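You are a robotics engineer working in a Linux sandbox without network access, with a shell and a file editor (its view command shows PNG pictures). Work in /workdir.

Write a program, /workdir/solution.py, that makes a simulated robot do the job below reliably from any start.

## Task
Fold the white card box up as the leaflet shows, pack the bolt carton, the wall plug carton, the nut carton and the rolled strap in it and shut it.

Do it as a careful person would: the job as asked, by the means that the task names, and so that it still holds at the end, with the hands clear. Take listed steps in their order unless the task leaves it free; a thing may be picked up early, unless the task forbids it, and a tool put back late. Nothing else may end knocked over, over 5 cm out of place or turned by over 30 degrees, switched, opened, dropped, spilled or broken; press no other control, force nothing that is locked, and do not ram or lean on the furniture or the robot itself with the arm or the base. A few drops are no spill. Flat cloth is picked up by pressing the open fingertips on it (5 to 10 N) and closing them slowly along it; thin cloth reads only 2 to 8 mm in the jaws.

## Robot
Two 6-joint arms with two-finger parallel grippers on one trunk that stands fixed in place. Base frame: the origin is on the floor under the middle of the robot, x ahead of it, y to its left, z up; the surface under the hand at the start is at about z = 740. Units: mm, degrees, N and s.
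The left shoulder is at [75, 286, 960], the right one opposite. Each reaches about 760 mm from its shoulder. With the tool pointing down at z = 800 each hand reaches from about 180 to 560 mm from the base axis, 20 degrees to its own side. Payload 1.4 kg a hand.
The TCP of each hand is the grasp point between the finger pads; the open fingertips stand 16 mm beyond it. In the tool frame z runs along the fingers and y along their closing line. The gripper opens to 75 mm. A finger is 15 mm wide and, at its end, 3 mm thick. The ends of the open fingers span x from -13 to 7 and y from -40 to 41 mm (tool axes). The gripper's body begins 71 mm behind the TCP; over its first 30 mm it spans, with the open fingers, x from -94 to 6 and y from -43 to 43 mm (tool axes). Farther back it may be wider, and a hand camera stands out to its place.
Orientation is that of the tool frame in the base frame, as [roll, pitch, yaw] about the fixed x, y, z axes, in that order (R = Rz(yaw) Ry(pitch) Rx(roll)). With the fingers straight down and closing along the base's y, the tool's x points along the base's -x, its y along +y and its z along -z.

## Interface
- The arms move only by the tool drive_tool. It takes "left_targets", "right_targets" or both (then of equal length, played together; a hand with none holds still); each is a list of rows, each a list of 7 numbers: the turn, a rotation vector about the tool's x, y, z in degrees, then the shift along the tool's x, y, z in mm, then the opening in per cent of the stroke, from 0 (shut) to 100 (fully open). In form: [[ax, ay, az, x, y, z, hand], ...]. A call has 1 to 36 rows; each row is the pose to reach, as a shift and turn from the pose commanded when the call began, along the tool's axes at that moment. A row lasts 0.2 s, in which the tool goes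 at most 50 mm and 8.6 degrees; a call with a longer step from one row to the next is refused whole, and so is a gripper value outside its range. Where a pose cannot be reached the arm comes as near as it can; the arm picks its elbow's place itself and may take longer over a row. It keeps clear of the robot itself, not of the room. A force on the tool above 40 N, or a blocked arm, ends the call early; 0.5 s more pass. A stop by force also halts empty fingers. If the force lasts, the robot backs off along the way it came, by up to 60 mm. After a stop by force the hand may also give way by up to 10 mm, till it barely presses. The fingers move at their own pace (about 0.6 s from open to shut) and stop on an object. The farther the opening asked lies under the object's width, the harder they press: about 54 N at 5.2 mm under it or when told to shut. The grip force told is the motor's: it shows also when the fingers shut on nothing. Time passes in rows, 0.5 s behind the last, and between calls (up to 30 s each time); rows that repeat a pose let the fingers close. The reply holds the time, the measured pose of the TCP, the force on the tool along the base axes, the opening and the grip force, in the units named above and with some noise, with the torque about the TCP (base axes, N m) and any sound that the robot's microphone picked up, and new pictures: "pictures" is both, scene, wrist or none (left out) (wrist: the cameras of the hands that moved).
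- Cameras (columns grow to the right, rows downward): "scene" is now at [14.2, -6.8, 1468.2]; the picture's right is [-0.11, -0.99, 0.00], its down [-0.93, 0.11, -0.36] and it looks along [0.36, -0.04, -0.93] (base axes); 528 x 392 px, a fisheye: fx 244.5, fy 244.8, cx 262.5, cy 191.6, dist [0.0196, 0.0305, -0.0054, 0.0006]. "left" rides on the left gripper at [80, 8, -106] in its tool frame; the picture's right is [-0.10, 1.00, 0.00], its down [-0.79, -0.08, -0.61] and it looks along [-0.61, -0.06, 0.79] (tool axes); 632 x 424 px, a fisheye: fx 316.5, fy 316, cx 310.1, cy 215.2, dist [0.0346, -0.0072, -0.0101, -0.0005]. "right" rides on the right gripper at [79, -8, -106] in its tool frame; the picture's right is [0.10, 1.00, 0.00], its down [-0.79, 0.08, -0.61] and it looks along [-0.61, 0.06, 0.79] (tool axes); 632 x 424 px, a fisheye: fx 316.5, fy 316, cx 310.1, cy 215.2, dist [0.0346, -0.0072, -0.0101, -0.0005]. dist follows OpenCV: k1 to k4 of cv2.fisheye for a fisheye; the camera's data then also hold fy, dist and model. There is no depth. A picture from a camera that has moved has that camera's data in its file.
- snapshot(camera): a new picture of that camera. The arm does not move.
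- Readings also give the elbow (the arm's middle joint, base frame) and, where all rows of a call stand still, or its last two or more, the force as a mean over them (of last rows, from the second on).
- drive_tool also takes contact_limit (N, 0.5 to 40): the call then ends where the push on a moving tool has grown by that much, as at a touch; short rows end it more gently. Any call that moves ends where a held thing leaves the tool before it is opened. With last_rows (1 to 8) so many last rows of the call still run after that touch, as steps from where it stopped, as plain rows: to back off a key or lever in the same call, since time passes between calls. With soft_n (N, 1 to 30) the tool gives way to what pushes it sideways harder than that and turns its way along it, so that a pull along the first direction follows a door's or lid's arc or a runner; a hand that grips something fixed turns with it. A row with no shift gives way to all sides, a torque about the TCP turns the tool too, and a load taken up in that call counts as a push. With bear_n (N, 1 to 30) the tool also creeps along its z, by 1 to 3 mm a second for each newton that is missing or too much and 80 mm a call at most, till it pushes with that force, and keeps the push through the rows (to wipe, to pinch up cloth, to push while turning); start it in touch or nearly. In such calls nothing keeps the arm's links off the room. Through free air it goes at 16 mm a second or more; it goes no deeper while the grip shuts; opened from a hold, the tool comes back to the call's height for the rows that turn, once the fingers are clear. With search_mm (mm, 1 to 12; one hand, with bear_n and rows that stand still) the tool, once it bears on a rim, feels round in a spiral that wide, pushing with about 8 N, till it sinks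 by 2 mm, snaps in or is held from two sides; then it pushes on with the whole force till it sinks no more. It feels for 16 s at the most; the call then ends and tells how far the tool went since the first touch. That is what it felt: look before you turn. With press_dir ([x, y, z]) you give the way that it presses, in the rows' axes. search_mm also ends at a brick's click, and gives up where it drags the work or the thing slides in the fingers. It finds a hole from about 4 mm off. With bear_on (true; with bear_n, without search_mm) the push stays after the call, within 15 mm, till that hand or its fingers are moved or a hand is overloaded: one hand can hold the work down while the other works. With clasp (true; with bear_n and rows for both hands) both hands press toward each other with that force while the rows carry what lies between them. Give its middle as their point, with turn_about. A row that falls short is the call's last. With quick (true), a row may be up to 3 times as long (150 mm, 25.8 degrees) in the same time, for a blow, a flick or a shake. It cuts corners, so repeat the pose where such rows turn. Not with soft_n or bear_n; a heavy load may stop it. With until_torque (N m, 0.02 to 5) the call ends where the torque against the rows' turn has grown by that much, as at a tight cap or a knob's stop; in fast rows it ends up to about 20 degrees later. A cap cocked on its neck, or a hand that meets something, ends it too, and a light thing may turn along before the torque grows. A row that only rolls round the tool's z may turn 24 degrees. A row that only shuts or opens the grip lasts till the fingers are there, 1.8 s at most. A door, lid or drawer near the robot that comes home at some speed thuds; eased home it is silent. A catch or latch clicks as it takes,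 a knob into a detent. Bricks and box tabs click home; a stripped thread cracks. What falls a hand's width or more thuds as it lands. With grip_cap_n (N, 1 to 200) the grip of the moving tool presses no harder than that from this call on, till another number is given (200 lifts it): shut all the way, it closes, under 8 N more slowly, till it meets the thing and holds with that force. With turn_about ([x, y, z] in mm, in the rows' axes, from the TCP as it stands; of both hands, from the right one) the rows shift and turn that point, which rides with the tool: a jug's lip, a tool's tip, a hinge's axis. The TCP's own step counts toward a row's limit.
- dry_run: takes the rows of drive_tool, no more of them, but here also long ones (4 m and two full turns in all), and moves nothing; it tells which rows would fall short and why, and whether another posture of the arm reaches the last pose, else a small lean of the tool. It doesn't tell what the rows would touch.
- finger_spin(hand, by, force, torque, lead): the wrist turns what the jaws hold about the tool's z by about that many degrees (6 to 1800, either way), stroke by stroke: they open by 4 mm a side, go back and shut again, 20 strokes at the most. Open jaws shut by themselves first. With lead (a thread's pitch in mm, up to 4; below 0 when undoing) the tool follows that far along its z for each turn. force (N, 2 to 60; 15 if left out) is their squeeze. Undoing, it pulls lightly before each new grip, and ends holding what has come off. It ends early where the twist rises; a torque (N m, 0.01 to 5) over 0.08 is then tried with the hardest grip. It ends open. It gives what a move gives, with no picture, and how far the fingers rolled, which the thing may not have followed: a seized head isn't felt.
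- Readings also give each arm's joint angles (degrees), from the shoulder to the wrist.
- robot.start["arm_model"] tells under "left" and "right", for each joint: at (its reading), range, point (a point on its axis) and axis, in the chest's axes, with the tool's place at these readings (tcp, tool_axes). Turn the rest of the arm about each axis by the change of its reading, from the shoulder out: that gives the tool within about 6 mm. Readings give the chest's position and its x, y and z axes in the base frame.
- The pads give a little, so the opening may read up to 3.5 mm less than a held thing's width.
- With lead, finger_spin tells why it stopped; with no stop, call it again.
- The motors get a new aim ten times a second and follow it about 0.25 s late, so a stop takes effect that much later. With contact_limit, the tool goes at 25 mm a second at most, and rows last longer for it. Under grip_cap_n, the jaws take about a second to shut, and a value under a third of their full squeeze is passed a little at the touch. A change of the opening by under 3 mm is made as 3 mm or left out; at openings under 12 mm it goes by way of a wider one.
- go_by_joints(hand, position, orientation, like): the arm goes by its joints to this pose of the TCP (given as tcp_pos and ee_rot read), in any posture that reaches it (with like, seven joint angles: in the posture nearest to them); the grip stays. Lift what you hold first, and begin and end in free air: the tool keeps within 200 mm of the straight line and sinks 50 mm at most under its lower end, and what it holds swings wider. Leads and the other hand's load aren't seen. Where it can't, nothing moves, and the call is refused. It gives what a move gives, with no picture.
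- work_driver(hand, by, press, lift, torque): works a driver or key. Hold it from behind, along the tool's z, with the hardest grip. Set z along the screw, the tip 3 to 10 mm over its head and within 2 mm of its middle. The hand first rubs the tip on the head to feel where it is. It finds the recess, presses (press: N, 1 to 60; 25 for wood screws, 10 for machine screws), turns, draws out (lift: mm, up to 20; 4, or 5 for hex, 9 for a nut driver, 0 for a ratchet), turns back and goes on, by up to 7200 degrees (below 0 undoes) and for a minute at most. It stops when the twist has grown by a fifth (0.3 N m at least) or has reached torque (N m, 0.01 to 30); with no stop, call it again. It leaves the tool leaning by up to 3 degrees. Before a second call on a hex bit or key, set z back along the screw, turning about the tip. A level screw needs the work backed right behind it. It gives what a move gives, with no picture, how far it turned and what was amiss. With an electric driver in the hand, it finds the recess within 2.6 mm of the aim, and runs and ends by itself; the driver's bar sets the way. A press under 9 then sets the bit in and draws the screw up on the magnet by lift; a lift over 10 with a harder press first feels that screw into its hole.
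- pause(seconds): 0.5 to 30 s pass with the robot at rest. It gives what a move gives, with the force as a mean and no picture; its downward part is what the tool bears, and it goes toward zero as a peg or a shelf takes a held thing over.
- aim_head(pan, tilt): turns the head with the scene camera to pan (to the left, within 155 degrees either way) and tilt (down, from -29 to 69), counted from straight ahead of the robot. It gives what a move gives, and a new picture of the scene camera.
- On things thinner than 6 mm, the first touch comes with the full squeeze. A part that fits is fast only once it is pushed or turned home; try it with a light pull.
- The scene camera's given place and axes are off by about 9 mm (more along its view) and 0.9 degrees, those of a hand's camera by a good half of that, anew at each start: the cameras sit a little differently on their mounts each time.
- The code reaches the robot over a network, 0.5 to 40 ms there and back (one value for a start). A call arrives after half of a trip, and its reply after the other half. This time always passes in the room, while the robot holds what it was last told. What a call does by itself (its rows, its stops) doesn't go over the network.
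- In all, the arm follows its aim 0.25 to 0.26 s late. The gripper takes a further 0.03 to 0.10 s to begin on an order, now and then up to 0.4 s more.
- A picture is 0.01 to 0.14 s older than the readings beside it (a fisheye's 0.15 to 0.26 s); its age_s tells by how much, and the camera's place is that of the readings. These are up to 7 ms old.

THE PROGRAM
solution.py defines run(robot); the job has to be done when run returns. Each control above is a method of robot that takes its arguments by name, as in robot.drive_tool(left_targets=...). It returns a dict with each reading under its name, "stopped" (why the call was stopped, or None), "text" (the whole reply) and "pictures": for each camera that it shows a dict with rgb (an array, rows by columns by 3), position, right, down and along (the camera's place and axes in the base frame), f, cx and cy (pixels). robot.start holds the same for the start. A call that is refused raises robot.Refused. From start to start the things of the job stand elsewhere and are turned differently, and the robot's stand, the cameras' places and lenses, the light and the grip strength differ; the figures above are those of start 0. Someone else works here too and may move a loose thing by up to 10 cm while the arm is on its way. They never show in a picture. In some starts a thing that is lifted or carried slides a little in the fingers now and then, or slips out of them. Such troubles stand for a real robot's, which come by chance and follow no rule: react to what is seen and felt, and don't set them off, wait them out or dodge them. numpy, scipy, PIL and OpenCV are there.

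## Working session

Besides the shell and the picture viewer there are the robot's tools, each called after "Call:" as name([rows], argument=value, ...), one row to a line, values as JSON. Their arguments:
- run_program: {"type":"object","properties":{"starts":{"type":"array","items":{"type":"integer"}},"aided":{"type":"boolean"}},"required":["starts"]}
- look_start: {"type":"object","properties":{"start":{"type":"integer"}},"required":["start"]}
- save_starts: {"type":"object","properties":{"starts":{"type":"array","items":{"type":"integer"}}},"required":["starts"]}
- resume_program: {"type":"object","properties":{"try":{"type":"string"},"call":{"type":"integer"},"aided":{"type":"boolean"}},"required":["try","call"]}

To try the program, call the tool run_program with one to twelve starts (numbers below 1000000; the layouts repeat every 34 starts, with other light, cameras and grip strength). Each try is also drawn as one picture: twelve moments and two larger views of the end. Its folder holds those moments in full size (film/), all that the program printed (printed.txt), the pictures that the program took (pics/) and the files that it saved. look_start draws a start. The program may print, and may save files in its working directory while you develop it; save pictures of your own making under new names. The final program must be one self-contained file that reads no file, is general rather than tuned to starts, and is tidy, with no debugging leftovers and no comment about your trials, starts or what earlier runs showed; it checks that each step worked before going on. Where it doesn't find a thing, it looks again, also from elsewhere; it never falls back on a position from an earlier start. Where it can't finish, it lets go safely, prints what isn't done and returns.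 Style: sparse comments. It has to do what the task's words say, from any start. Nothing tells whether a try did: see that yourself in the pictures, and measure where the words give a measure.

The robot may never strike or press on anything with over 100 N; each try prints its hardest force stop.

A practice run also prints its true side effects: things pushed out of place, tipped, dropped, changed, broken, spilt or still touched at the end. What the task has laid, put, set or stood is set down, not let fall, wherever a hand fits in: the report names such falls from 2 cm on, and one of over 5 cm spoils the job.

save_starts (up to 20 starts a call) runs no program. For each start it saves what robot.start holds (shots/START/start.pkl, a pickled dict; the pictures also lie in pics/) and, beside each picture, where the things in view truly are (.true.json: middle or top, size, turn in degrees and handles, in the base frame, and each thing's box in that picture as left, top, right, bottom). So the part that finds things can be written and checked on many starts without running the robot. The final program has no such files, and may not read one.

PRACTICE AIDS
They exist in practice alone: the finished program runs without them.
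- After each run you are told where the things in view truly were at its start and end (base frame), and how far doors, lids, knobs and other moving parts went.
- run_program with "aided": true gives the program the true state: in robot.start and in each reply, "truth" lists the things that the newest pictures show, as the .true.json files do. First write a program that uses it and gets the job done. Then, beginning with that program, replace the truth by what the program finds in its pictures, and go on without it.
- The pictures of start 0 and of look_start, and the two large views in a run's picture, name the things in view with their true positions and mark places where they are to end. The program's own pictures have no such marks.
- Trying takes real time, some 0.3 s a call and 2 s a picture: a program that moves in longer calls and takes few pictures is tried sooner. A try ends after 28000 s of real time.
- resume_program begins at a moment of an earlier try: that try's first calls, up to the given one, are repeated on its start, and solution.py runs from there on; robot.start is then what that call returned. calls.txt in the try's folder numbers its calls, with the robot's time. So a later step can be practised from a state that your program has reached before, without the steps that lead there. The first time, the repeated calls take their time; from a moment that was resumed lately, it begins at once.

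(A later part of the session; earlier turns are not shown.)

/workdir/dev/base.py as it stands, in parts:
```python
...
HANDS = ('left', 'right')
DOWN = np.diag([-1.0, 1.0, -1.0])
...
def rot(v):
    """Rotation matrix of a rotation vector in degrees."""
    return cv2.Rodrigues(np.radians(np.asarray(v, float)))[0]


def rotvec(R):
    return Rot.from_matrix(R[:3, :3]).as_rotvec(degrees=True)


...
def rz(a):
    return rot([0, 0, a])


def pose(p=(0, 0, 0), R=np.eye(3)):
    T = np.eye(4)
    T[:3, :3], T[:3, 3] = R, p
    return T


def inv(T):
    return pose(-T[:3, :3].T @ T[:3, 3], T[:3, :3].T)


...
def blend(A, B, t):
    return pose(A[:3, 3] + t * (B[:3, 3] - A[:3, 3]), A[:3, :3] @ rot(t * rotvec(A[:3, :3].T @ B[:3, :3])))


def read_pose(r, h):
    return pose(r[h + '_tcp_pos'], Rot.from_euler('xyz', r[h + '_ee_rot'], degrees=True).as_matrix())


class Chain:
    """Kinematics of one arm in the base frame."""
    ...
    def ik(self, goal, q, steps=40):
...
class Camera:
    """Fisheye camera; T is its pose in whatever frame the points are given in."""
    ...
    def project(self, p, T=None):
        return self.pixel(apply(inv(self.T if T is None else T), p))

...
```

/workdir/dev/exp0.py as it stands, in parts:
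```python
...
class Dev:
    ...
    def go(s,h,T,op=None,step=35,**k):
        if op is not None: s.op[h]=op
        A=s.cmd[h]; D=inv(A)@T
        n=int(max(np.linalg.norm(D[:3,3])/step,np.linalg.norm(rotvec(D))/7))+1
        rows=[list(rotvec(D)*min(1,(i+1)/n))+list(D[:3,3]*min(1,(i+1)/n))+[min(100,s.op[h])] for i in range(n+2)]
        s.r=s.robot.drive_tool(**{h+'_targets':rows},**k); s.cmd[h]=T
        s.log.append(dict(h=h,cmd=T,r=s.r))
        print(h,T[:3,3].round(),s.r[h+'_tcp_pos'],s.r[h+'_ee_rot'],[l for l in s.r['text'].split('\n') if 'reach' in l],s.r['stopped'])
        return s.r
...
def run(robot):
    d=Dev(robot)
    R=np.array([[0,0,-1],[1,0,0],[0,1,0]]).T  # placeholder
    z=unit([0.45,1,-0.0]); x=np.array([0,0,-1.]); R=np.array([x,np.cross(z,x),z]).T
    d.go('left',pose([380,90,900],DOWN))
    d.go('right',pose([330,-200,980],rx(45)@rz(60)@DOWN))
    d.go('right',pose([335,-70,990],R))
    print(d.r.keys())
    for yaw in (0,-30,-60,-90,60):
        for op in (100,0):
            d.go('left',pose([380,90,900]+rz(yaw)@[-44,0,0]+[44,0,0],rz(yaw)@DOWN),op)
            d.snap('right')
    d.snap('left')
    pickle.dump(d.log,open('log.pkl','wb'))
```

Call:
run_program(starts=[0], aided=true)

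```text
start 0: the program ran to its end; ended at 28 s after 24 calls; force stops 0; side effects: none; picture: runs/006_start0/film.png
truly, at the start (base frame, mm): white card box middle [452.0, 74.0, 741.0], turned -4.0 degrees; bolt carton middle [624.0, -226.0, 763.0], turned -79.0 degrees; white card box inside top [453.0, 76.0, 743.0], turned -4.0 degrees; wall plug carton middle [557.0, -260.0, 763.0], turned -79.0 degrees; nut carton middle [476.0, -225.0, 763.0], turned -79.0 degrees; rolled strap middle [431.0, -311.0, 763.0], turned -79.0 degrees; white card box left side middle [325.0, 84.0, 741.0], turned to 0.0 degrees (shut 90.0, open 0.0); white card box left front ear middle [318.0, -19.0, 741.0], turned to -0.0 degrees (shut 90.0, open 0.0); white card box left back ear middle [332.0, 186.0, 741.0], turned to 0.0 degrees (shut 90.0, open 0.0); wax tin middle [420.0, -415.0, 761.0], turned -90.0 degrees; white card box inner wall middle [441.0, -88.0, 741.0], turned to -0.0 degrees (shut 90.0, open 0.0); fittings board middle [522.0, -247.0, 746.0], turned -79.0 degrees; white card box wall top middle [443.0, -58.0, 741.0], turned to -0.0 degrees (shut 90.0, open 0.0); white card box front wall middle [445.0, -29.0, 741.0], turned to -0.0 degrees (shut 90.0, open 0.0); wax pad middle [380.0, -488.0, 750.0], turned -90.0 degrees; white card box back wall middle [460.0, 178.0, 741.0], turned to -0.0 degrees (shut 90.0, open 0.0)
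truly, at the end (base frame, mm): white card box middle [452.0, 74.0, 741.0], turned -4.0 degrees; bolt carton middle [624.0, -226.0, 763.0], turned -79.0 degrees; white card box inside top [453.0, 76.0, 743.0], turned -4.0 degrees; wall plug carton middle [557.0, -260.0, 763.0], turned -79.0 degrees; nut carton middle [476.0, -225.0, 763.0], turned -79.0 degrees; white card box left side middle [325.0, 84.0, 741.0], turned to 0.0 degrees (shut 90.0, open 0.0); white card box front wall middle [445.0, -29.0, 741.0], turned to -0.0 degrees (shut 90.0, open 0.0); white card box left front ear middle [318.0, -19.0, 741.0], turned to -0.0 degrees (shut 90.0, open 0.0); white card box wall top middle [443.0, -58.0, 741.0], turned to -0.0 degrees (shut 90.0, open 0.0); white card box back wall middle [460.0, 178.0, 741.0], turned to -0.0 degrees (shut 90.0, open 0.0); white card box left back ear middle [332.0, 186.0, 741.0], turned to 0.0 degrees (shut 90.0, open 0.0); white card box inner wall middle [441.0, -88.0, 741.0], turned to -0.0 degrees (shut 90.0, open 0.0); white card box right side middle [580.0, 65.0, 741.0], turned to 0.0 degrees (shut 90.0, open 0.0); white card box right front ear middle [573.0, -37.0, 741.0], turned to -0.0 degrees (shut 90.0, open 0.0); white card box right back ear middle [587.0, 168.0, 741.0], turned to 0.0 degrees (shut 90.0, open 0.0); white card box lid middle [467.0, 275.0, 741.0], turned to 0.0 degrees (shut 90.0, open 0.0)
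truly, parts that move: white card box left side turns from 90 (shut) to 0 (open) degrees: 0 at the start, 0 to 0 on the way, 0 at the end; white card box left front ear turns from 90 (shut) to 0 (open) degrees: -0 at the start, -0 to -0 on the way, -0 at the end; white card box left back ear turns from 90 (shut) to 0 (open) degrees: 0 at the start, 0 to 0 on the way, 0 at the end; white card box inner wall turns from 90 (shut) to 0 (open) degrees: -0 at the start, -0 to -0 on the way, -0 at the end; white card box wall top turns from 90 (shut) to 0 (open) degrees: -0 at the start, -0 to -0 on the way, -0 at the end; white card box front wall turns from 90 (shut) to 0 (open) degrees: -0 at the start, -0 to -0 on the way, -0 at the end; white card box back wall turns from 90 (shut) to 0 (open) degrees: -0 at the start, -0 to -0 on the way, -0 at the end; white card box left lid wing turns from 90 (shut) to 0 (open) degrees: 0 at the start, 0 to 0 on the way, 0 at the end
left [380.  90. 900.] [377.9, 93.0, 902.2] [179.6, -0.1, -179.3] [] None
right [ 330. -200.  980.] [331.2, -202.1, 979.5] [154.1, 37.4, -129.4] [] None
right [335. -70. 990.] [335.3, -69.4, 988.8] [176.6, 89.6, -117.1] [] None
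dict_keys(['stopped', 'text', 'clock', 'left_tcp_pos', 'left_ee_rot', 'left_wrist_force', 'left_mean force', 'left_wrist_torque', 'left_opening', 'left_grasp_force', 'left_joint angles', 'left_elbow', 'right_tcp_pos', 'right_ee_rot', 'right_wrist_force', 'right_mean force', 'right_wrist_torque', 'right_opening', 'right_grasp_force', 'right_joint angles', 'right_elbow', "right joints allow a turn about the tool's z of", 'chest position', 'chest axes', 'head pan, tilt', 'truth', 'pictures'])
left [380.  90. 900.] [378.2, 92.7, 902.3] [179.7, -0.1, -179.3] [] None
left [380.  90. 900.] [378.2, 92.2, 902.2] [179.7, -0.1, -179.4] [] None
left [386. 112. 900.] [384.6, 113.0, 899.9] [179.7, -0.3, 150.5] [] None
left [386. 112. 900.] [385.5, 113.0, 900.6] [179.8, -0.2, 150.4] [] None
left [402. 128. 900.] [400.7, 130.0, 899.5] [180.0, -0.5, 120.4] [] None
left [402. 128. 900.] [400.2, 129.8, 898.5] [179.9, -0.5, 120.2] [] None
left [424. 134. 900.] [425.4, 133.8, 900.4] [179.6, -0.2, 90.7] [] None
left [424. 134. 900.] [425.5, 133.3, 900.7] [179.6, -0.2, 90.6] [] None
left [402.  52. 900.] [401.4, 53.4, 898.6] [179.3, 0.1, -120.5] [] None
left [402.  52. 900.] [401.2, 53.5, 898.4] [179.3, 0.1, -120.3] [] None
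```

```bash
cd /workdir; ls runs/ runs/006*; 
```

```text
runs/:
003_start1
004_start0
005_start0
006_start0

runs/006_start0:
calls.txt
film
film.png
log.pkl
pics
printed.txt
solution.py
```

```bash
cd /workdir; python3 -c "
import cv2,numpy as np,pickle
L=pickle.load(open('runs/006_start0/log.pkl','rb'))
ims=[l['r']['pictures']['right']['rgb'][::-1,::-1,::-1] for l in L if 'cmd' not in l and l['h']=='right']
ims=[ims[i] for i in (0,1,4,5,6,7)]
cv2.imwrite('pics/m.png',np.vstack([np.hstack(ims[i:i+2]) for i in (0,2,4)]))
print(L[-1]['r'].keys()); print(L[-1]['r']['truth'].__class__)
print(str(L[-1]['r']['truth'])[:600])
"
```

```text
dict_keys(['stopped', 'text', 'taken', 'truth', 'pictures'])
<class 'list'>
[{'name': 'white card box', 'centre': [452.0, 74.0, 741.0], 'size': [203.0, 153.0, 3.0], 'yaw': -4.0, 'tilt': 0, 'foot_top_z': [740.0, 743.0]}, {'name': 'bolt carton', 'centre': [624.0, -226.0, 763.0], 'size': [112.0, 36.0, 22.0], 'yaw': -79.0, 'tilt': 0, 'foot_top_z': [752.0, 774.0]}, {'name': 'white card box inside', 'top': [453.0, 76.0, 743.0], 'size': [176.0, 116.0], 'yaw': -4.0}, {'name': 'wall plug carton', 'centre': [557.0, -260.0, 763.0], 'size': [75.0, 40.0, 22.0], 'yaw': -79.0, 'tilt': 0, 'foot_top_z': [752.0, 774.0]}, {'name': 'nut carton', 'centre': [476.0, -225.0, 763.0], 'size': 
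```

View /workdir/pics/m.png

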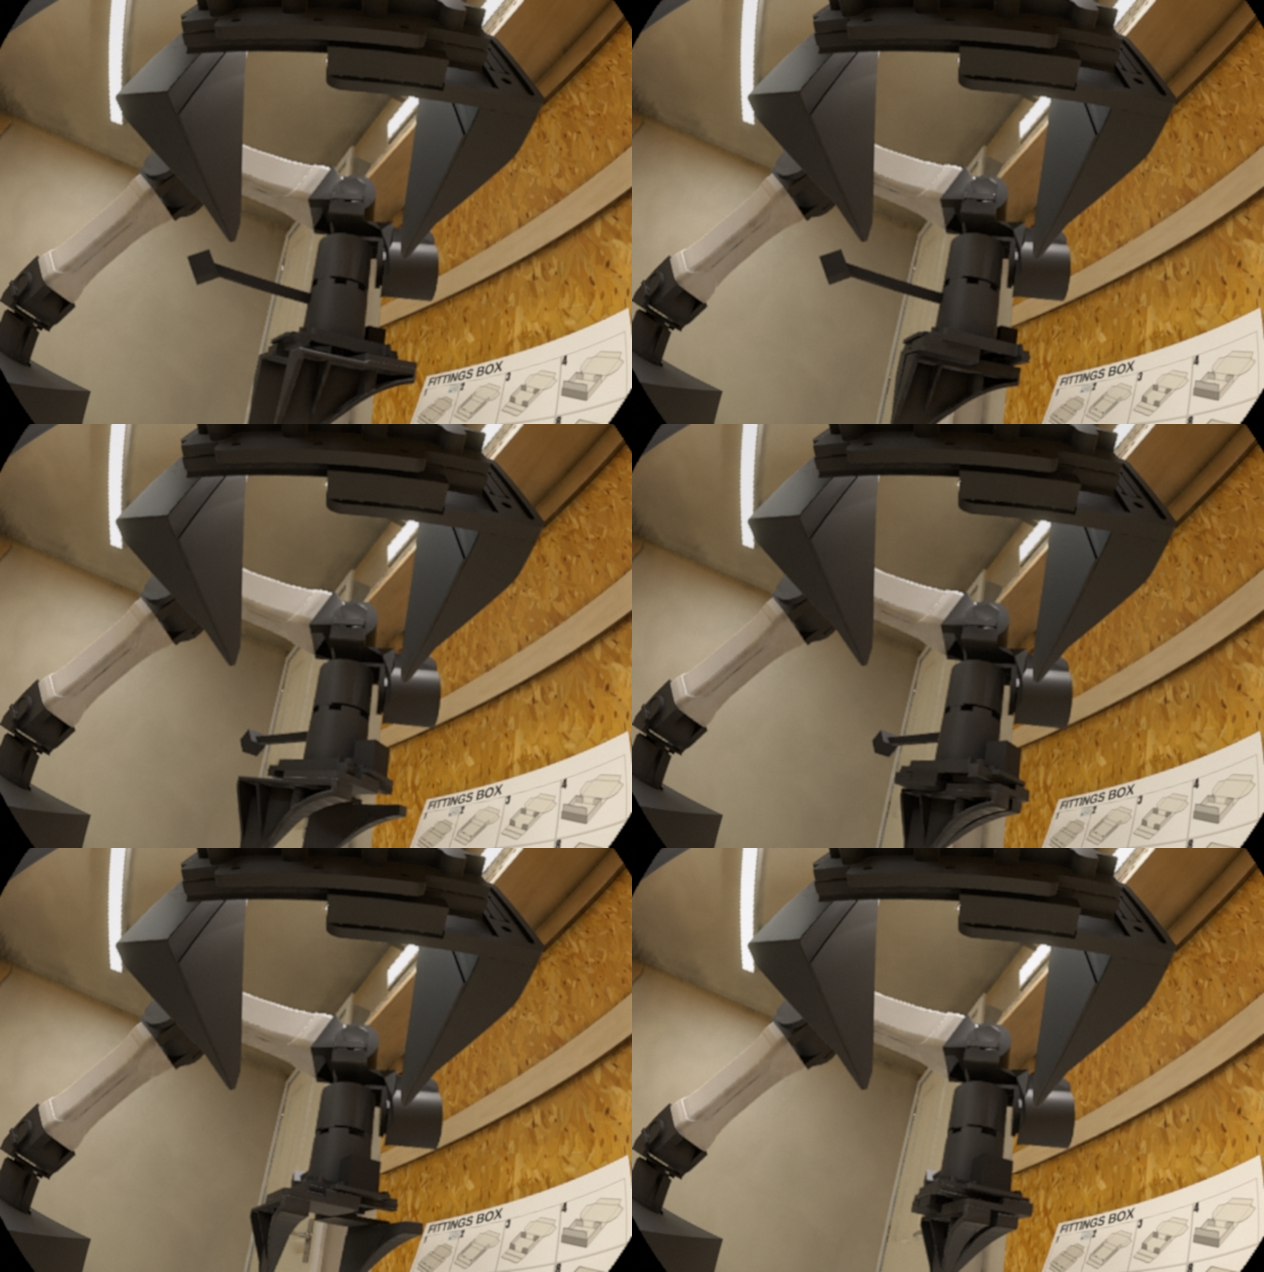

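```bash
cd /workdir; python3 - <<'E'
s=open('dev/exp0.py').read()
s=s.replace('[380,90,900]','[380,70,985]').replace('[335,-70,990]','[335,-70,950]').replace("(0,-30,-60,-90,60)","(0,-20,-60,-100,70)").replace("        print(h,T","        if 0:print(h,T").replace("print(d.r.keys())","")
open('dev/exp0.py','w').write(s)
E
cat dev/base.py dev/exp0.py > solution.py
```

```text
(no output)
```

Call:
run_program(starts=[0])

```text
start 0: the program ran to its end; ended at 23 s after 24 calls; force stops 0; side effects: none; picture: runs/007_start0/film.png
truly, at the start (base frame, mm): white card box middle [452.0, 74.0, 741.0], turned -4.0 degrees; bolt carton middle [624.0, -226.0, 763.0], turned -79.0 degrees; white card box inside top [453.0, 76.0, 743.0], turned -4.0 degrees; wall plug carton middle [557.0, -260.0, 763.0], turned -79.0 degrees; nut carton middle [476.0, -225.0, 763.0], turned -79.0 degrees; rolled strap middle [431.0, -311.0, 763.0], turned -79.0 degrees; white card box left side middle [325.0, 84.0, 741.0], turned to 0.0 degrees (shut 90.0, open 0.0); white card box left front ear middle [318.0, -19.0, 741.0], turned to -0.0 degrees (shut 90.0, open 0.0); white card box left back ear middle [332.0, 186.0, 741.0], turned to 0.0 degrees (shut 90.0, open 0.0); wax tin middle [420.0, -415.0, 761.0], turned -90.0 degrees; white card box inner wall middle [441.0, -88.0, 741.0], turned to -0.0 degrees (shut 90.0, open 0.0); fittings board middle [522.0, -247.0, 746.0], turned -79.0 degrees; white card box wall top middle [443.0, -58.0, 741.0], turned to -0.0 degrees (shut 90.0, open 0.0); white card box front wall middle [445.0, -29.0, 741.0], turned to -0.0 degrees (shut 90.0, open 0.0); wax pad middle [380.0, -488.0, 750.0], turned -90.0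 degrees; white card box back wall middle [460.0, 178.0, 741.0], turned to -0.0 degrees (shut 90.0, open 0.0)
truly, at the end (base frame, mm): white card box middle [452.0, 74.0, 741.0], turned -4.0 degrees; bolt carton middle [624.0, -226.0, 763.0], turned -79.0 degrees; white card box inside top [453.0, 76.0, 743.0], turned -4.0 degrees; wall plug carton middle [557.0, -260.0, 763.0], turned -79.0 degrees; nut carton middle [476.0, -225.0, 763.0], turned -79.0 degrees; white card box left front ear middle [318.0, -19.0, 741.0], turned to -0.0 degrees (shut 90.0, open 0.0); white card box inner wall middle [441.0, -88.0, 741.0], turned to -0.0 degrees (shut 90.0, open 0.0); white card box wall top middle [443.0, -58.0, 741.0], turned to -0.0 degrees (shut 90.0, open 0.0); white card box front wall middle [445.0, -29.0, 741.0], turned to -0.0 degrees (shut 90.0, open 0.0); white card box back wall middle [460.0, 178.0, 741.0], turned to -0.0 degrees (shut 90.0, open 0.0); white card box left side middle [325.0, 84.0, 741.0], turned to 0.0 degrees (shut 90.0, open 0.0); white card box left back ear middle [332.0, 186.0, 741.0], turned to 0.0 degrees (shut 90.0, open 0.0); white card box right side middle [580.0, 65.0, 741.0], turned to 0.0 degrees (shut 90.0, open 0.0); white card box lid middle [467.0, 275.0, 741.0], turned to 0.0 degrees (shut 90.0, open 0.0); white card box right back ear middle [587.0, 168.0, 741.0], turned to 0.0 degrees (shut 90.0, open 0.0); white card box left lid wing middle [350.0, 287.0, 741.0], turned to 0.0 degrees (shut 90.0, open 0.0)
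truly, parts that move: white card box left side turns from 90 (shut) to 0 (open) degrees: 0 at the start, 0 to 0 on the way, 0 at the end; white card box left front ear turns from 90 (shut) to 0 (open) degrees: -0 at the start, -0 to -0 on the way, -0 at the end; white card box left back ear turns from 90 (shut) to 0 (open) degrees: 0 at the start, 0 to 0 on the way, 0 at the end; white card box inner wall turns from 90 (shut) to 0 (open) degrees: -0 at the start, -0 to -0 on the way, -0 at the end; white card box wall top turns from 90 (shut) to 0 (open) degrees: -0 at the start, -0 to -0 on the way, -0 at the end; white card box front wall turns from 90 (shut) to 0 (open) degrees: -0 at the start, -0 to -0 on the way, -0 at the end; white card box back wall turns from 90 (shut) to 0 (open) degrees: -0 at the start, -0 to -0 on the way, -0 at the end; white card box right side turns from 90 (shut) to 0 (open) degrees: 0 at the start, 0 to 0 on the way, 0 at the end
```

```bash
cd /workdir; python3 -c "
import cv2,numpy as np,pickle
L=pickle.load(open('runs/007_start0/log.pkl','rb'))
ims=[l['r']['pictures']['right']['rgb'][::-1,::-1,::-1] for l in L if 'cmd' not in l and l['h']=='right']
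ims=[cv2.resize((255*(ims[i][160:424,200:480]/255)**0.6).astype('uint8'),None,fx=1.7,fy=1.7,interpolation=cv2.INTER_CUBIC) for i in (0,1,2,3,6,7,8,9,5)]
cv2.imwrite('pics/m.png',np.vstack([np.hstack(ims[i:i+3]) for i in (0,3,6)]))
"
```

```text
(no output)
```

View /workdir/pics/m.png

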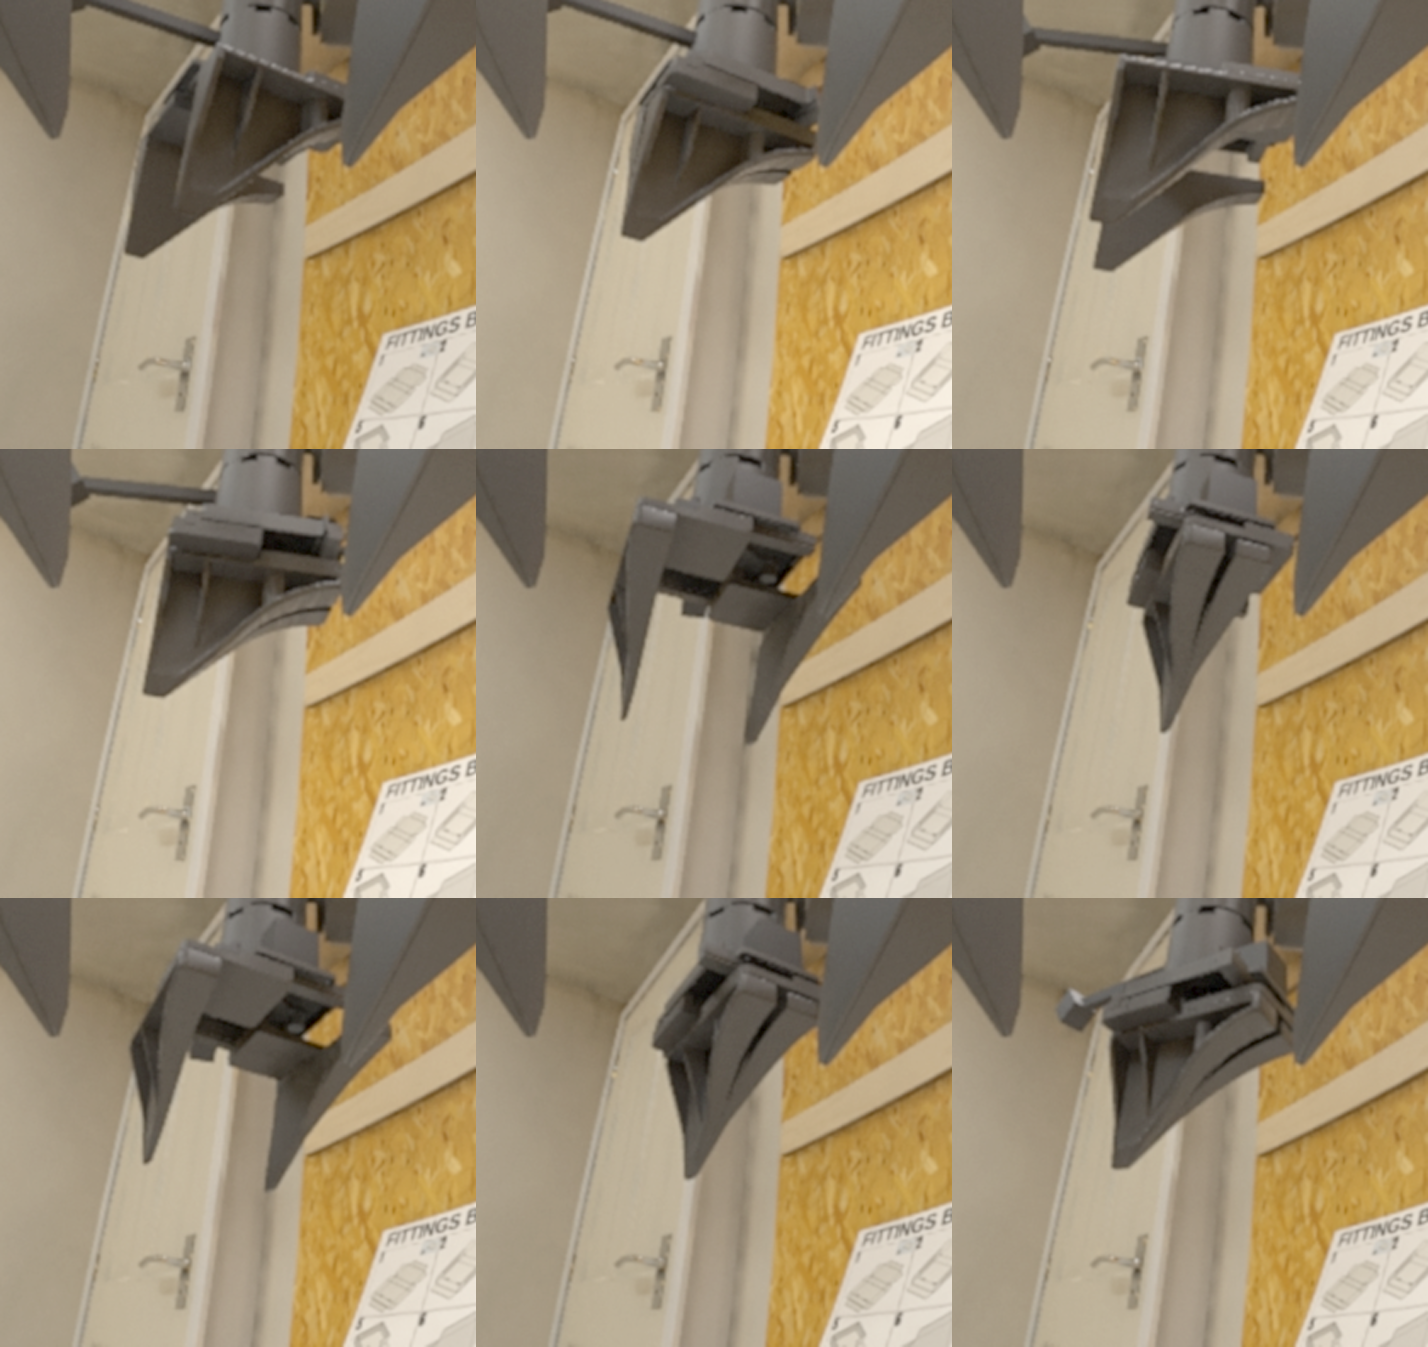

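```bash
cd /workdir; cat > dev/exp1.py <<'E'
import pickle,time
class Dev:
    def __init__(s,robot):
        s.robot=robot; s.r=robot.start
        s.cmd={h:read_pose(s.r,h) for h in HANDS}
        s.op={h:s.r[h+'_opening']/0.75 for h in HANDS}
        s.log=[dict(h='start',r=robot.start)]
    def go(s,h,T,op=None,step=35,**k):
        if op is not None: s.op[h]=op
        A=s.cmd[h]; D=inv(A)@T
        n=int(max(np.linalg.norm(D[:3,3])/step,np.linalg.norm(rotvec(D))/7))+1
        rows=[list(rotvec(D)*min(1,(i+1)/n))+list(D[:3,3]*min(1,(i+1)/n))+[min(100,s.op[h])] for i in range(n+3)]
        s.r=s.robot.drive_tool(**{h+'_targets':rows},**k); s.cmd[h]=T
        s.log.append(dict(h=h,cmd=T,r=s.r))
        t=[l for l in s.r['text'].split('\n') if 'reach' in l]
        if t or s.r['stopped']: print(h,T[:3,3].round(),s.r[h+'_tcp_pos'],s.r[h+'_ee_rot'],t,s.r['stopped'])
        return s.r
def run(robot):
    d=Dev(robot)
    b=[t for t in robot.start['truth'] if t['name']=='white card box'][0]
    c=np.array(b['centre'])
    rng=np.random.default_rng(int(c[0]))
    d.go('right',pose([300,-300,980],DOWN))
    for h in HANDS:
        ch=Chain(robot.start,h)
        q=ch.at
        n=0
        while n<24:
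            aim=c+[rng.uniform(-120,120),rng.uniform(-120,150 if h=='left' else 0),0]
            tl=rng.uniform(-40,40,2)+([0,0] if h=='left' else [15,-10])
            if np.linalg.norm(tl)>50: continue
            R=rot([*tl,0])@rz(rng.uniform(-90,90)+(40 if h=='right' else 0))@DOWN
            T=pose(aim-R[:,2]*rng.uniform(50,200)-R[:,0]*rng.uniform(0,40),R)
            if T[2,3]<790: continue
            ok=True;qq=q
            for t in np.linspace(0,1,8)[1:]:
                qq,e=ch.ik(blend(d.cmd[h],T,t),qq)
                if e>1 or min((qq-ch.lo).min(),(ch.hi-qq).min())<6 or qq[2]<25: ok=False;break
            if not ok: continue
            q=qq;n+=1
            d.go(h,T,op=100 if n%4 else 0,pictures='wrist')
        if h=='left':
            d.go(h,pose([330,250,950],DOWN)); d.go(h,pose([250,500,980],DOWN))
            d.log.append(dict(h='scene',r=robot.aim_head(pan=10,tilt=60)))
    pickle.dump(d.log,open('log.pkl','wb'))
E
cat dev/base.py dev/exp1.py > solution.py
```

```text
(no output)
```

Call:
run_program(starts=[0,10], aided=true)

```text
start 0: the program ran to its end; ended at 173 s after 52 calls; force stops 0; side effects: none; picture: runs/008_start0/film.png
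truly, at the start (base frame, mm): white card box middle [452.0, 74.0, 741.0], turned -4.0 degrees; bolt carton middle [624.0, -226.0, 763.0], turned -79.0 degrees; white card box inside top [453.0, 76.0, 743.0], turned -4.0 degrees; wall plug carton middle [557.0, -260.0, 763.0], turned -79.0 degrees; nut carton middle [476.0, -225.0, 763.0], turned -79.0 degrees; rolled strap middle [431.0, -311.0, 763.0], turned -79.0 degrees; white card box left side middle [325.0, 84.0, 741.0], turned to 0.0 degrees (shut 90.0, open 0.0); white card box left front ear middle [318.0, -19.0, 741.0], turned to -0.0 degrees (shut 90.0, open 0.0); white card box left back ear middle [332.0, 186.0, 741.0], turned to 0.0 degrees (shut 90.0, open 0.0); wax tin middle [420.0, -415.0, 761.0], turned -90.0 degrees; white card box inner wall middle [441.0, -88.0, 741.0], turned to -0.0 degrees (shut 90.0, open 0.0); fittings board middle [522.0, -247.0, 746.0], turned -79.0 degrees; white card box wall top middle [443.0, -58.0, 741.0], turned to -0.0 degrees (shut 90.0, open 0.0); white card box front wall middle [445.0, -29.0, 741.0], turned to -0.0 degrees (shut 90.0, open 0.0); wax pad middle [380.0, -488.0, 750.0], turned -90.0 degrees; white card box back wall middle [460.0, 178.0, 741.0], turned to -0.0 degrees (shut 90.0, open 0.0)
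truly, at the end (base frame, mm): white card box middle [452.0, 74.0, 741.0], turned -4.0 degrees; bolt carton middle [624.0, -226.0, 763.0], turned -79.0 degrees; white card box inside top [453.0, 76.0, 743.0], turned -4.0 degrees; wall plug carton middle [557.0, -260.0, 763.0], turned -79.0 degrees; nut carton middle [476.0, -225.0, 763.0], turned -79.0 degrees; rolled strap middle [431.0, -311.0, 763.0], turned -79.0 degrees; white card box left front ear middle [318.0, -19.0, 741.0], turned to -0.0 degrees (shut 90.0, open 0.0); white card box left side middle [325.0, 84.0, 741.0], turned to 0.0 degrees (shut 90.0, open 0.0); white card box front wall middle [445.0, -29.0, 741.0], turned to -0.0 degrees (shut 90.0, open 0.0); white card box wall top middle [443.0, -58.0, 741.0], turned to -0.0 degrees (shut 90.0, open 0.0); white card box inner wall middle [441.0, -88.0, 741.0], turned to -0.0 degrees (shut 90.0, open 0.0); white card box left back ear middle [332.0, 186.0, 741.0], turned to 0.0 degrees (shut 90.0, open 0.0); white card box back wall middle [460.0, 178.0, 741.0], turned to -0.0 degrees (shut 90.0, open 0.0); white card box right front ear middle [573.0, -37.0, 741.0], turned to -0.0 degrees (shut 90.0, open 0.0); white card box right side middle [580.0, 65.0, 741.0], turned to 0.0 degrees (shut 90.0, open 0.0); white card box left lid wing middle [350.0, 287.0, 741.0], turned to 0.0 degrees (shut 90.0, open 0.0)
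truly, parts that move: white card box left side turns from 90 (shut) to 0 (open) degrees: 0 at the start, 0 to 0 on the way, 0 at the end; white card box left front ear turns from 90 (shut) to 0 (open) degrees: -0 at the start, -0 to -0 on the way, -0 at the end; white card box left back ear turns from 90 (shut) to 0 (open) degrees: 0 at the start, 0 to 0 on the way, 0 at the end; white card box inner wall turns from 90 (shut) to 0 (open) degrees: -0 at the start, -0 to -0 on the way, -0 at the end; white card box wall top turns from 90 (shut) to 0 (open) degrees: -0 at the start, -0 to -0 on the way, -0 at the end; white card box front wall turns from 90 (shut) to 0 (open) degrees: -0 at the start, -0 to -0 on the way, -0 at the end; white card box back wall turns from 90 (shut) to 0 (open) degrees: -0 at the start, -0 to -0 on the way, -0 at the end; white card box left lid wing turns from 90 (shut) to 0 (open) degrees: 0 at the start, 0 to 0 on the way, 0 at the end

start 10: the program ran to its end; ended at 142 s after 52 calls; force stops 4, the hardest at 55 N; side effects: none; picture: runs/008_start10/film.png
truly, at the start (base frame, mm): white card box middle [343.0, 126.0, 741.0], turned 8.0 degrees; bolt carton middle [501.0, -151.0, 763.0], turned -82.0 degrees; white card box inside top [342.0, 127.0, 743.0], turned 8.0 degrees; wall plug carton middle [431.0, -182.0, 763.0], turned -82.0 degrees; nut carton middle [353.0, -143.0, 763.0], turned -82.0 degrees; rolled strap middle [303.0, -226.0, 763.0], turned -82.0 degrees; fittings board middle [397.0, -167.0, 746.0], turned -82.0 degrees; white card box left front ear middle [231.0, 6.0, 741.0], turned to -0.0 degrees (shut 90.0, open 0.0); white card box left side middle [216.0, 107.0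, 741.0], turned to -0.0 degrees (shut 90.0, open 0.0); white card box front wall middle [357.0, 24.0, 741.0], turned to -0.0 degrees (shut 90.0, open 0.0); white card box wall top middle [362.0, -6.0, 741.0], turned to -0.0 degrees (shut 90.0, open 0.0); white card box inner wall middle [366.0, -35.0, 741.0], turned to -0.0 degrees (shut 90.0, open 0.0); wax tin middle [320.0, -365.0, 761.0], turned -90.0 degrees; white card box left back ear middle [201.0, 209.0, 741.0], turned to 0.0 degrees (shut 90.0, open 0.0); white card box back wall middle [328.0, 228.0, 741.0], turned to -0.0 degrees (shut 90.0, open 0.0); white card box right front ear middle [484.0, 43.0, 741.0], turned to -0.0 degrees (shut 90.0, open 0.0)
truly, at the end (base frame, mm): white card box middle [328.0, 152.0, 742.0], turned 11.0 degrees; bolt carton middle [501.0, -152.0, 763.0], turned -82.0 degrees; white card box inside top [327.0, 153.0, 743.0], turned 11.0 degrees; wall plug carton middle [431.0, -182.0, 763.0], turned -82.0 degrees; nut carton middle [355.0, -144.0, 763.0], turned -81.0 degrees; rolled strap middle [303.0, -226.0, 763.0], turned -82.0 degrees; white card box left front ear middle [222.0, 27.0, 742.0], turned to 0.1 degrees (shut 90.0, open 0.0); white card box inner wall middle [359.0, -8.0, 742.0], turned to 0.2 degrees (shut 90.0, open 0.0); white card box wall top middle [353.0, 21.0, 742.0], turned to -0.0 degrees (shut 90.0, open 0.0); white card box front wall middle [348.0, 50.0, 742.0], turned to -0.1 degrees (shut 90.0, open 0.0); fittings board middle [397.0, -167.0, 746.0], turned -82.0 degrees; white card box left side middle [202.0, 127.0, 742.0], turned to 0.7 degrees (shut 90.0, open 0.0); white card box lid flap middle [271.0, 441.0, 742.0], turned to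 0.0 degrees (shut 90.0, open 0.0); white card box right front ear middle [473.0, 76.0, 742.0], turned to 0.0 degrees (shut 90.0, open 0.0); white card box right lid wing middle [403.0, 375.0, 742.0], turned to 0.2 degrees (shut 90.0, open 0.0); white card box lid middle [289.0, 349.0, 741.0], turned to 0.0 degrees (shut 90.0, open 0.0)
truly, parts that move: white card box left front ear turns from 90 (shut) to 0 (open) degrees: -0 at the start, -0 to 0.1 on the way, 0.1 at the end; white card box left side turns from 90 (shut) to 0 (open) degrees: -0 at the start, -0 to 1 on the way, 0.7 at the end; white card box front wall turns from 90 (shut) to 0 (open) degrees: -0 at the start, -0.2 to 0.9 on the way, -0.1 at the end; white card box wall top turns from 90 (shut) to 0 (open) degrees: -0 at the start, -0.2 to 1.4 on the way, -0 at the end; white card box inner wall turns from 90 (shut) to 0 (open) degrees: -0 at the start, -0 to 1.5 on the way, 0.2 at the end; white card box left back ear turns from 90 (shut) to 0 (open) degrees: 0 at the start, 0 to 0 on the way, 0 at the end; white card box back wall turns from 90 (shut) to 0 (open) degrees: -0 at the start, -0 to 0.1 on the way, 0.1 at the end; white card box right front ear turns from 90 (shut) to 0 (open) degrees: -0 at the start, -0.1 to -0 on the way, 0 at the end
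] [] stopped in row 13 (right hand): the force on the tool passed its limit at 44 N (the readings are from after the stop); the commanded pose is now the measured one
right [264.  -4. 815.] [210.2, -39.4, 833.8] [176.7, 29.7, -80.8] ["right hand out of reach, approached as far as the arm can: row 4 (row 4: the arm would meet the robot's body; short by 7.0 mm and 9.0 degrees)"] None
right [129. 109. 896.] [210.7, -38.7, 834.0] [176.8, 29.8, -80.9] ["right hand out of reach, approached as far as the arm can: row 1 (row 1: the arm would meet the robot's body; short by 10.0 mm and 7.0 degrees)"] None
right [344.  65. 848.] [268.7, -38.1, 753.9] [133.6, -16.1, -153.1] [] stopped in row 15 (right hand): the force on the tool passed its limit at 41 N (the readings are from after the stop); the commanded pose is now the measured one
right [214. -34. 811.] [268.7, -29.5, 778.8] [118.0, -10.4, -152.6] [] stopped in row 3 (right hand): the force on the tool passed its limit at 50 N (the readings are from after the stop); the commanded pose is now the measured one
right [183.  90. 852.] [209.1, -21.8, 822.6] [165.3, 37.6, -79.7] ["right hand out of reach, approached as far as the arm can: row 16 (row 16: the arm would meet the robot's body; short by 3.0 mm and 4.0 degrees)"] stopped in row 16 (right hand): the arm was blocked (arm near the robot's body); the commanded pose is now the measured one
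right [326.  20. 810.] [220.3, -19.4, 779.0] [126.3, 2.3, -147.1] [] stopped in row 11 (right hand): the force on the tool passed its limit at 55 N (the readings are from after the stop); the commanded pose is now the measured one
right [413. -61. 838.] [268.3, 29.4, 783.7] [127.2, 4.9, -107.9] ['right hand out of reach, approached as far as the arm can: row 6 (row 6: joint 4 at its end (1 is at the shoulder); short by 10.0 mm and 5.0 degrees)'] None
right [274.  55. 887.] [209.9, -6.6, 804.9] [140.7, 4.0, -121.5] [] stopped in row 6 (right hand): the arm was blocked (arm near the robot's body); the commanded pose is now the measured one
right [194. -44. 911.] [257.0, -25.0, 789.1] [117.1, -12.1, -120.2] ['right hand out of reach, approached as far as the arm can: row 5 (row 5: joint 4 at its end (1 is at the shoulder); short by 16.0 mm and 6.0 degrees)'] None
right [286.  44. 876.] [191.6, -12.5, 783.4] [124.0, -3.3, -126.8] ["right hand out of reach, approached as far as the arm can: row 3 (row 3: the arm would meet the robot's body; short by 4.0 mm and 1.0 degrees)"] None
```

```bash
cd /workdir; ls runs
```

```text
003_start1
004_start0
005_start0
006_start0
007_start0
008_start0
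008_start10
```

```bash
cd /workdir; cat > dev/t_rect.py <<'E'
import sys,pickle; sys.path.insert(0,'dev')
from base import *
L=pickle.load(open('runs/008_start0/log.pkl','rb'))
B=pose([452,74,740],rz(-4.1))
def rect(cam,T,s=2,z=2.6):
    u,v=np.meshgrid(np.arange(-220,350,1/s),np.arange(-180,180,1/s))
    P=np.stack([v,u,0*u+z],-1)
    uv=cam.project(P,T).astype('float32')
    return cv2.remap(cam.rgb,uv[...,0],uv[...,1],cv2.INTER_CUBIC)
ims=[]
for i,l in enumerate(L):
    if l['h'] in HANDS and l['r'].get('pictures'):
        c=Camera(l['r']['pictures'][l['h']]); im=rect(c,inv(B)@c.T,0.55); cv2.putText(im,str(i),(5,15),0,0.5,(255,0,0)); ims.append(im)
ims=ims[:20]+ims[24:34]
cv2.imwrite('pics/m.png',np.vstack([np.hstack(ims[i:i+5]) for i in range(0,30,5)])[:,:,::-1])
E
python3 dev/t_rect.py
```

```text
(no output)
```

View /workdir/pics/m.png

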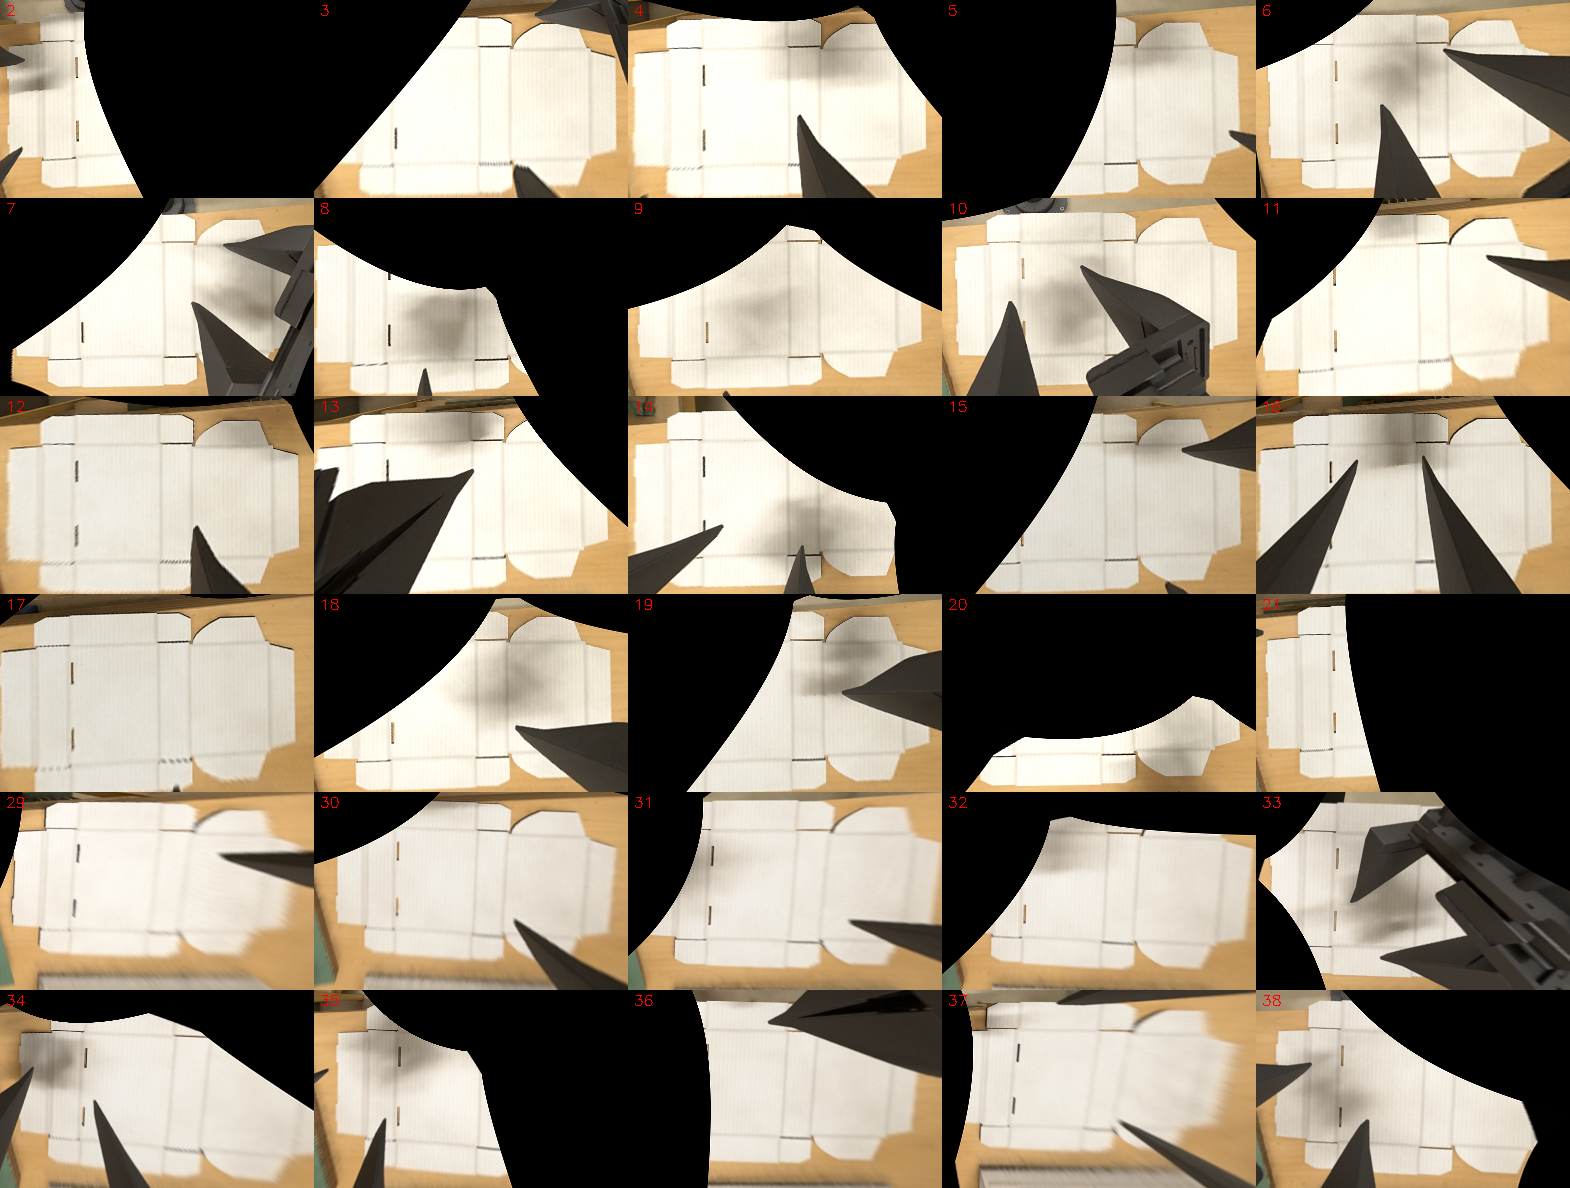

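```bash
cd /workdir; cat > dev/t_rect.py <<'E'
import sys,pickle; sys.path.insert(0,'dev')
from base import *
from scipy.optimize import least_squares
from scipy.ndimage import map_coordinates,gaussian_filter
L=pickle.load(open('runs/008_start0/log.pkl','rb'))
B=pose([452,74,740],rz(-4.1))
def rect(cam,T,s=2,z=2.6):
    u,v=np.meshgrid(np.arange(-220,350,1/s),np.arange(-180,180,1/s))
    P=np.stack([v,u,0*u+z],-1)
    uv=cam.project(P,T).astype('float32')
    return cv2.remap(cam.rgb,uv[...,0],uv[...,1],cv2.INTER_CUBIC)
if __name__=='__main__':
  ims=[]
  for i in (12,10):
    l=L[i]; c=Camera(l['r']['pictures'][l['h']]); im=rect(c,inv(B)@c.T,2.5)
    im=(255*(im/255)**2).astype('uint8')
    for v in range(-200,350,50): cv2.putText(im,str(v),(int((v+220)*2.5),15),0,0.5,(255,0,0)); cv2.line(im,(int((v+220)*2.5),0),(int((v+220)*2.5),25),(255,0,0))
    ims.append(im)
  cv2.imwrite('pics/m.png',np.vstack(ims)[:,:,::-1])
E
python3 dev/t_rect.py
```

```text
(no output)
```

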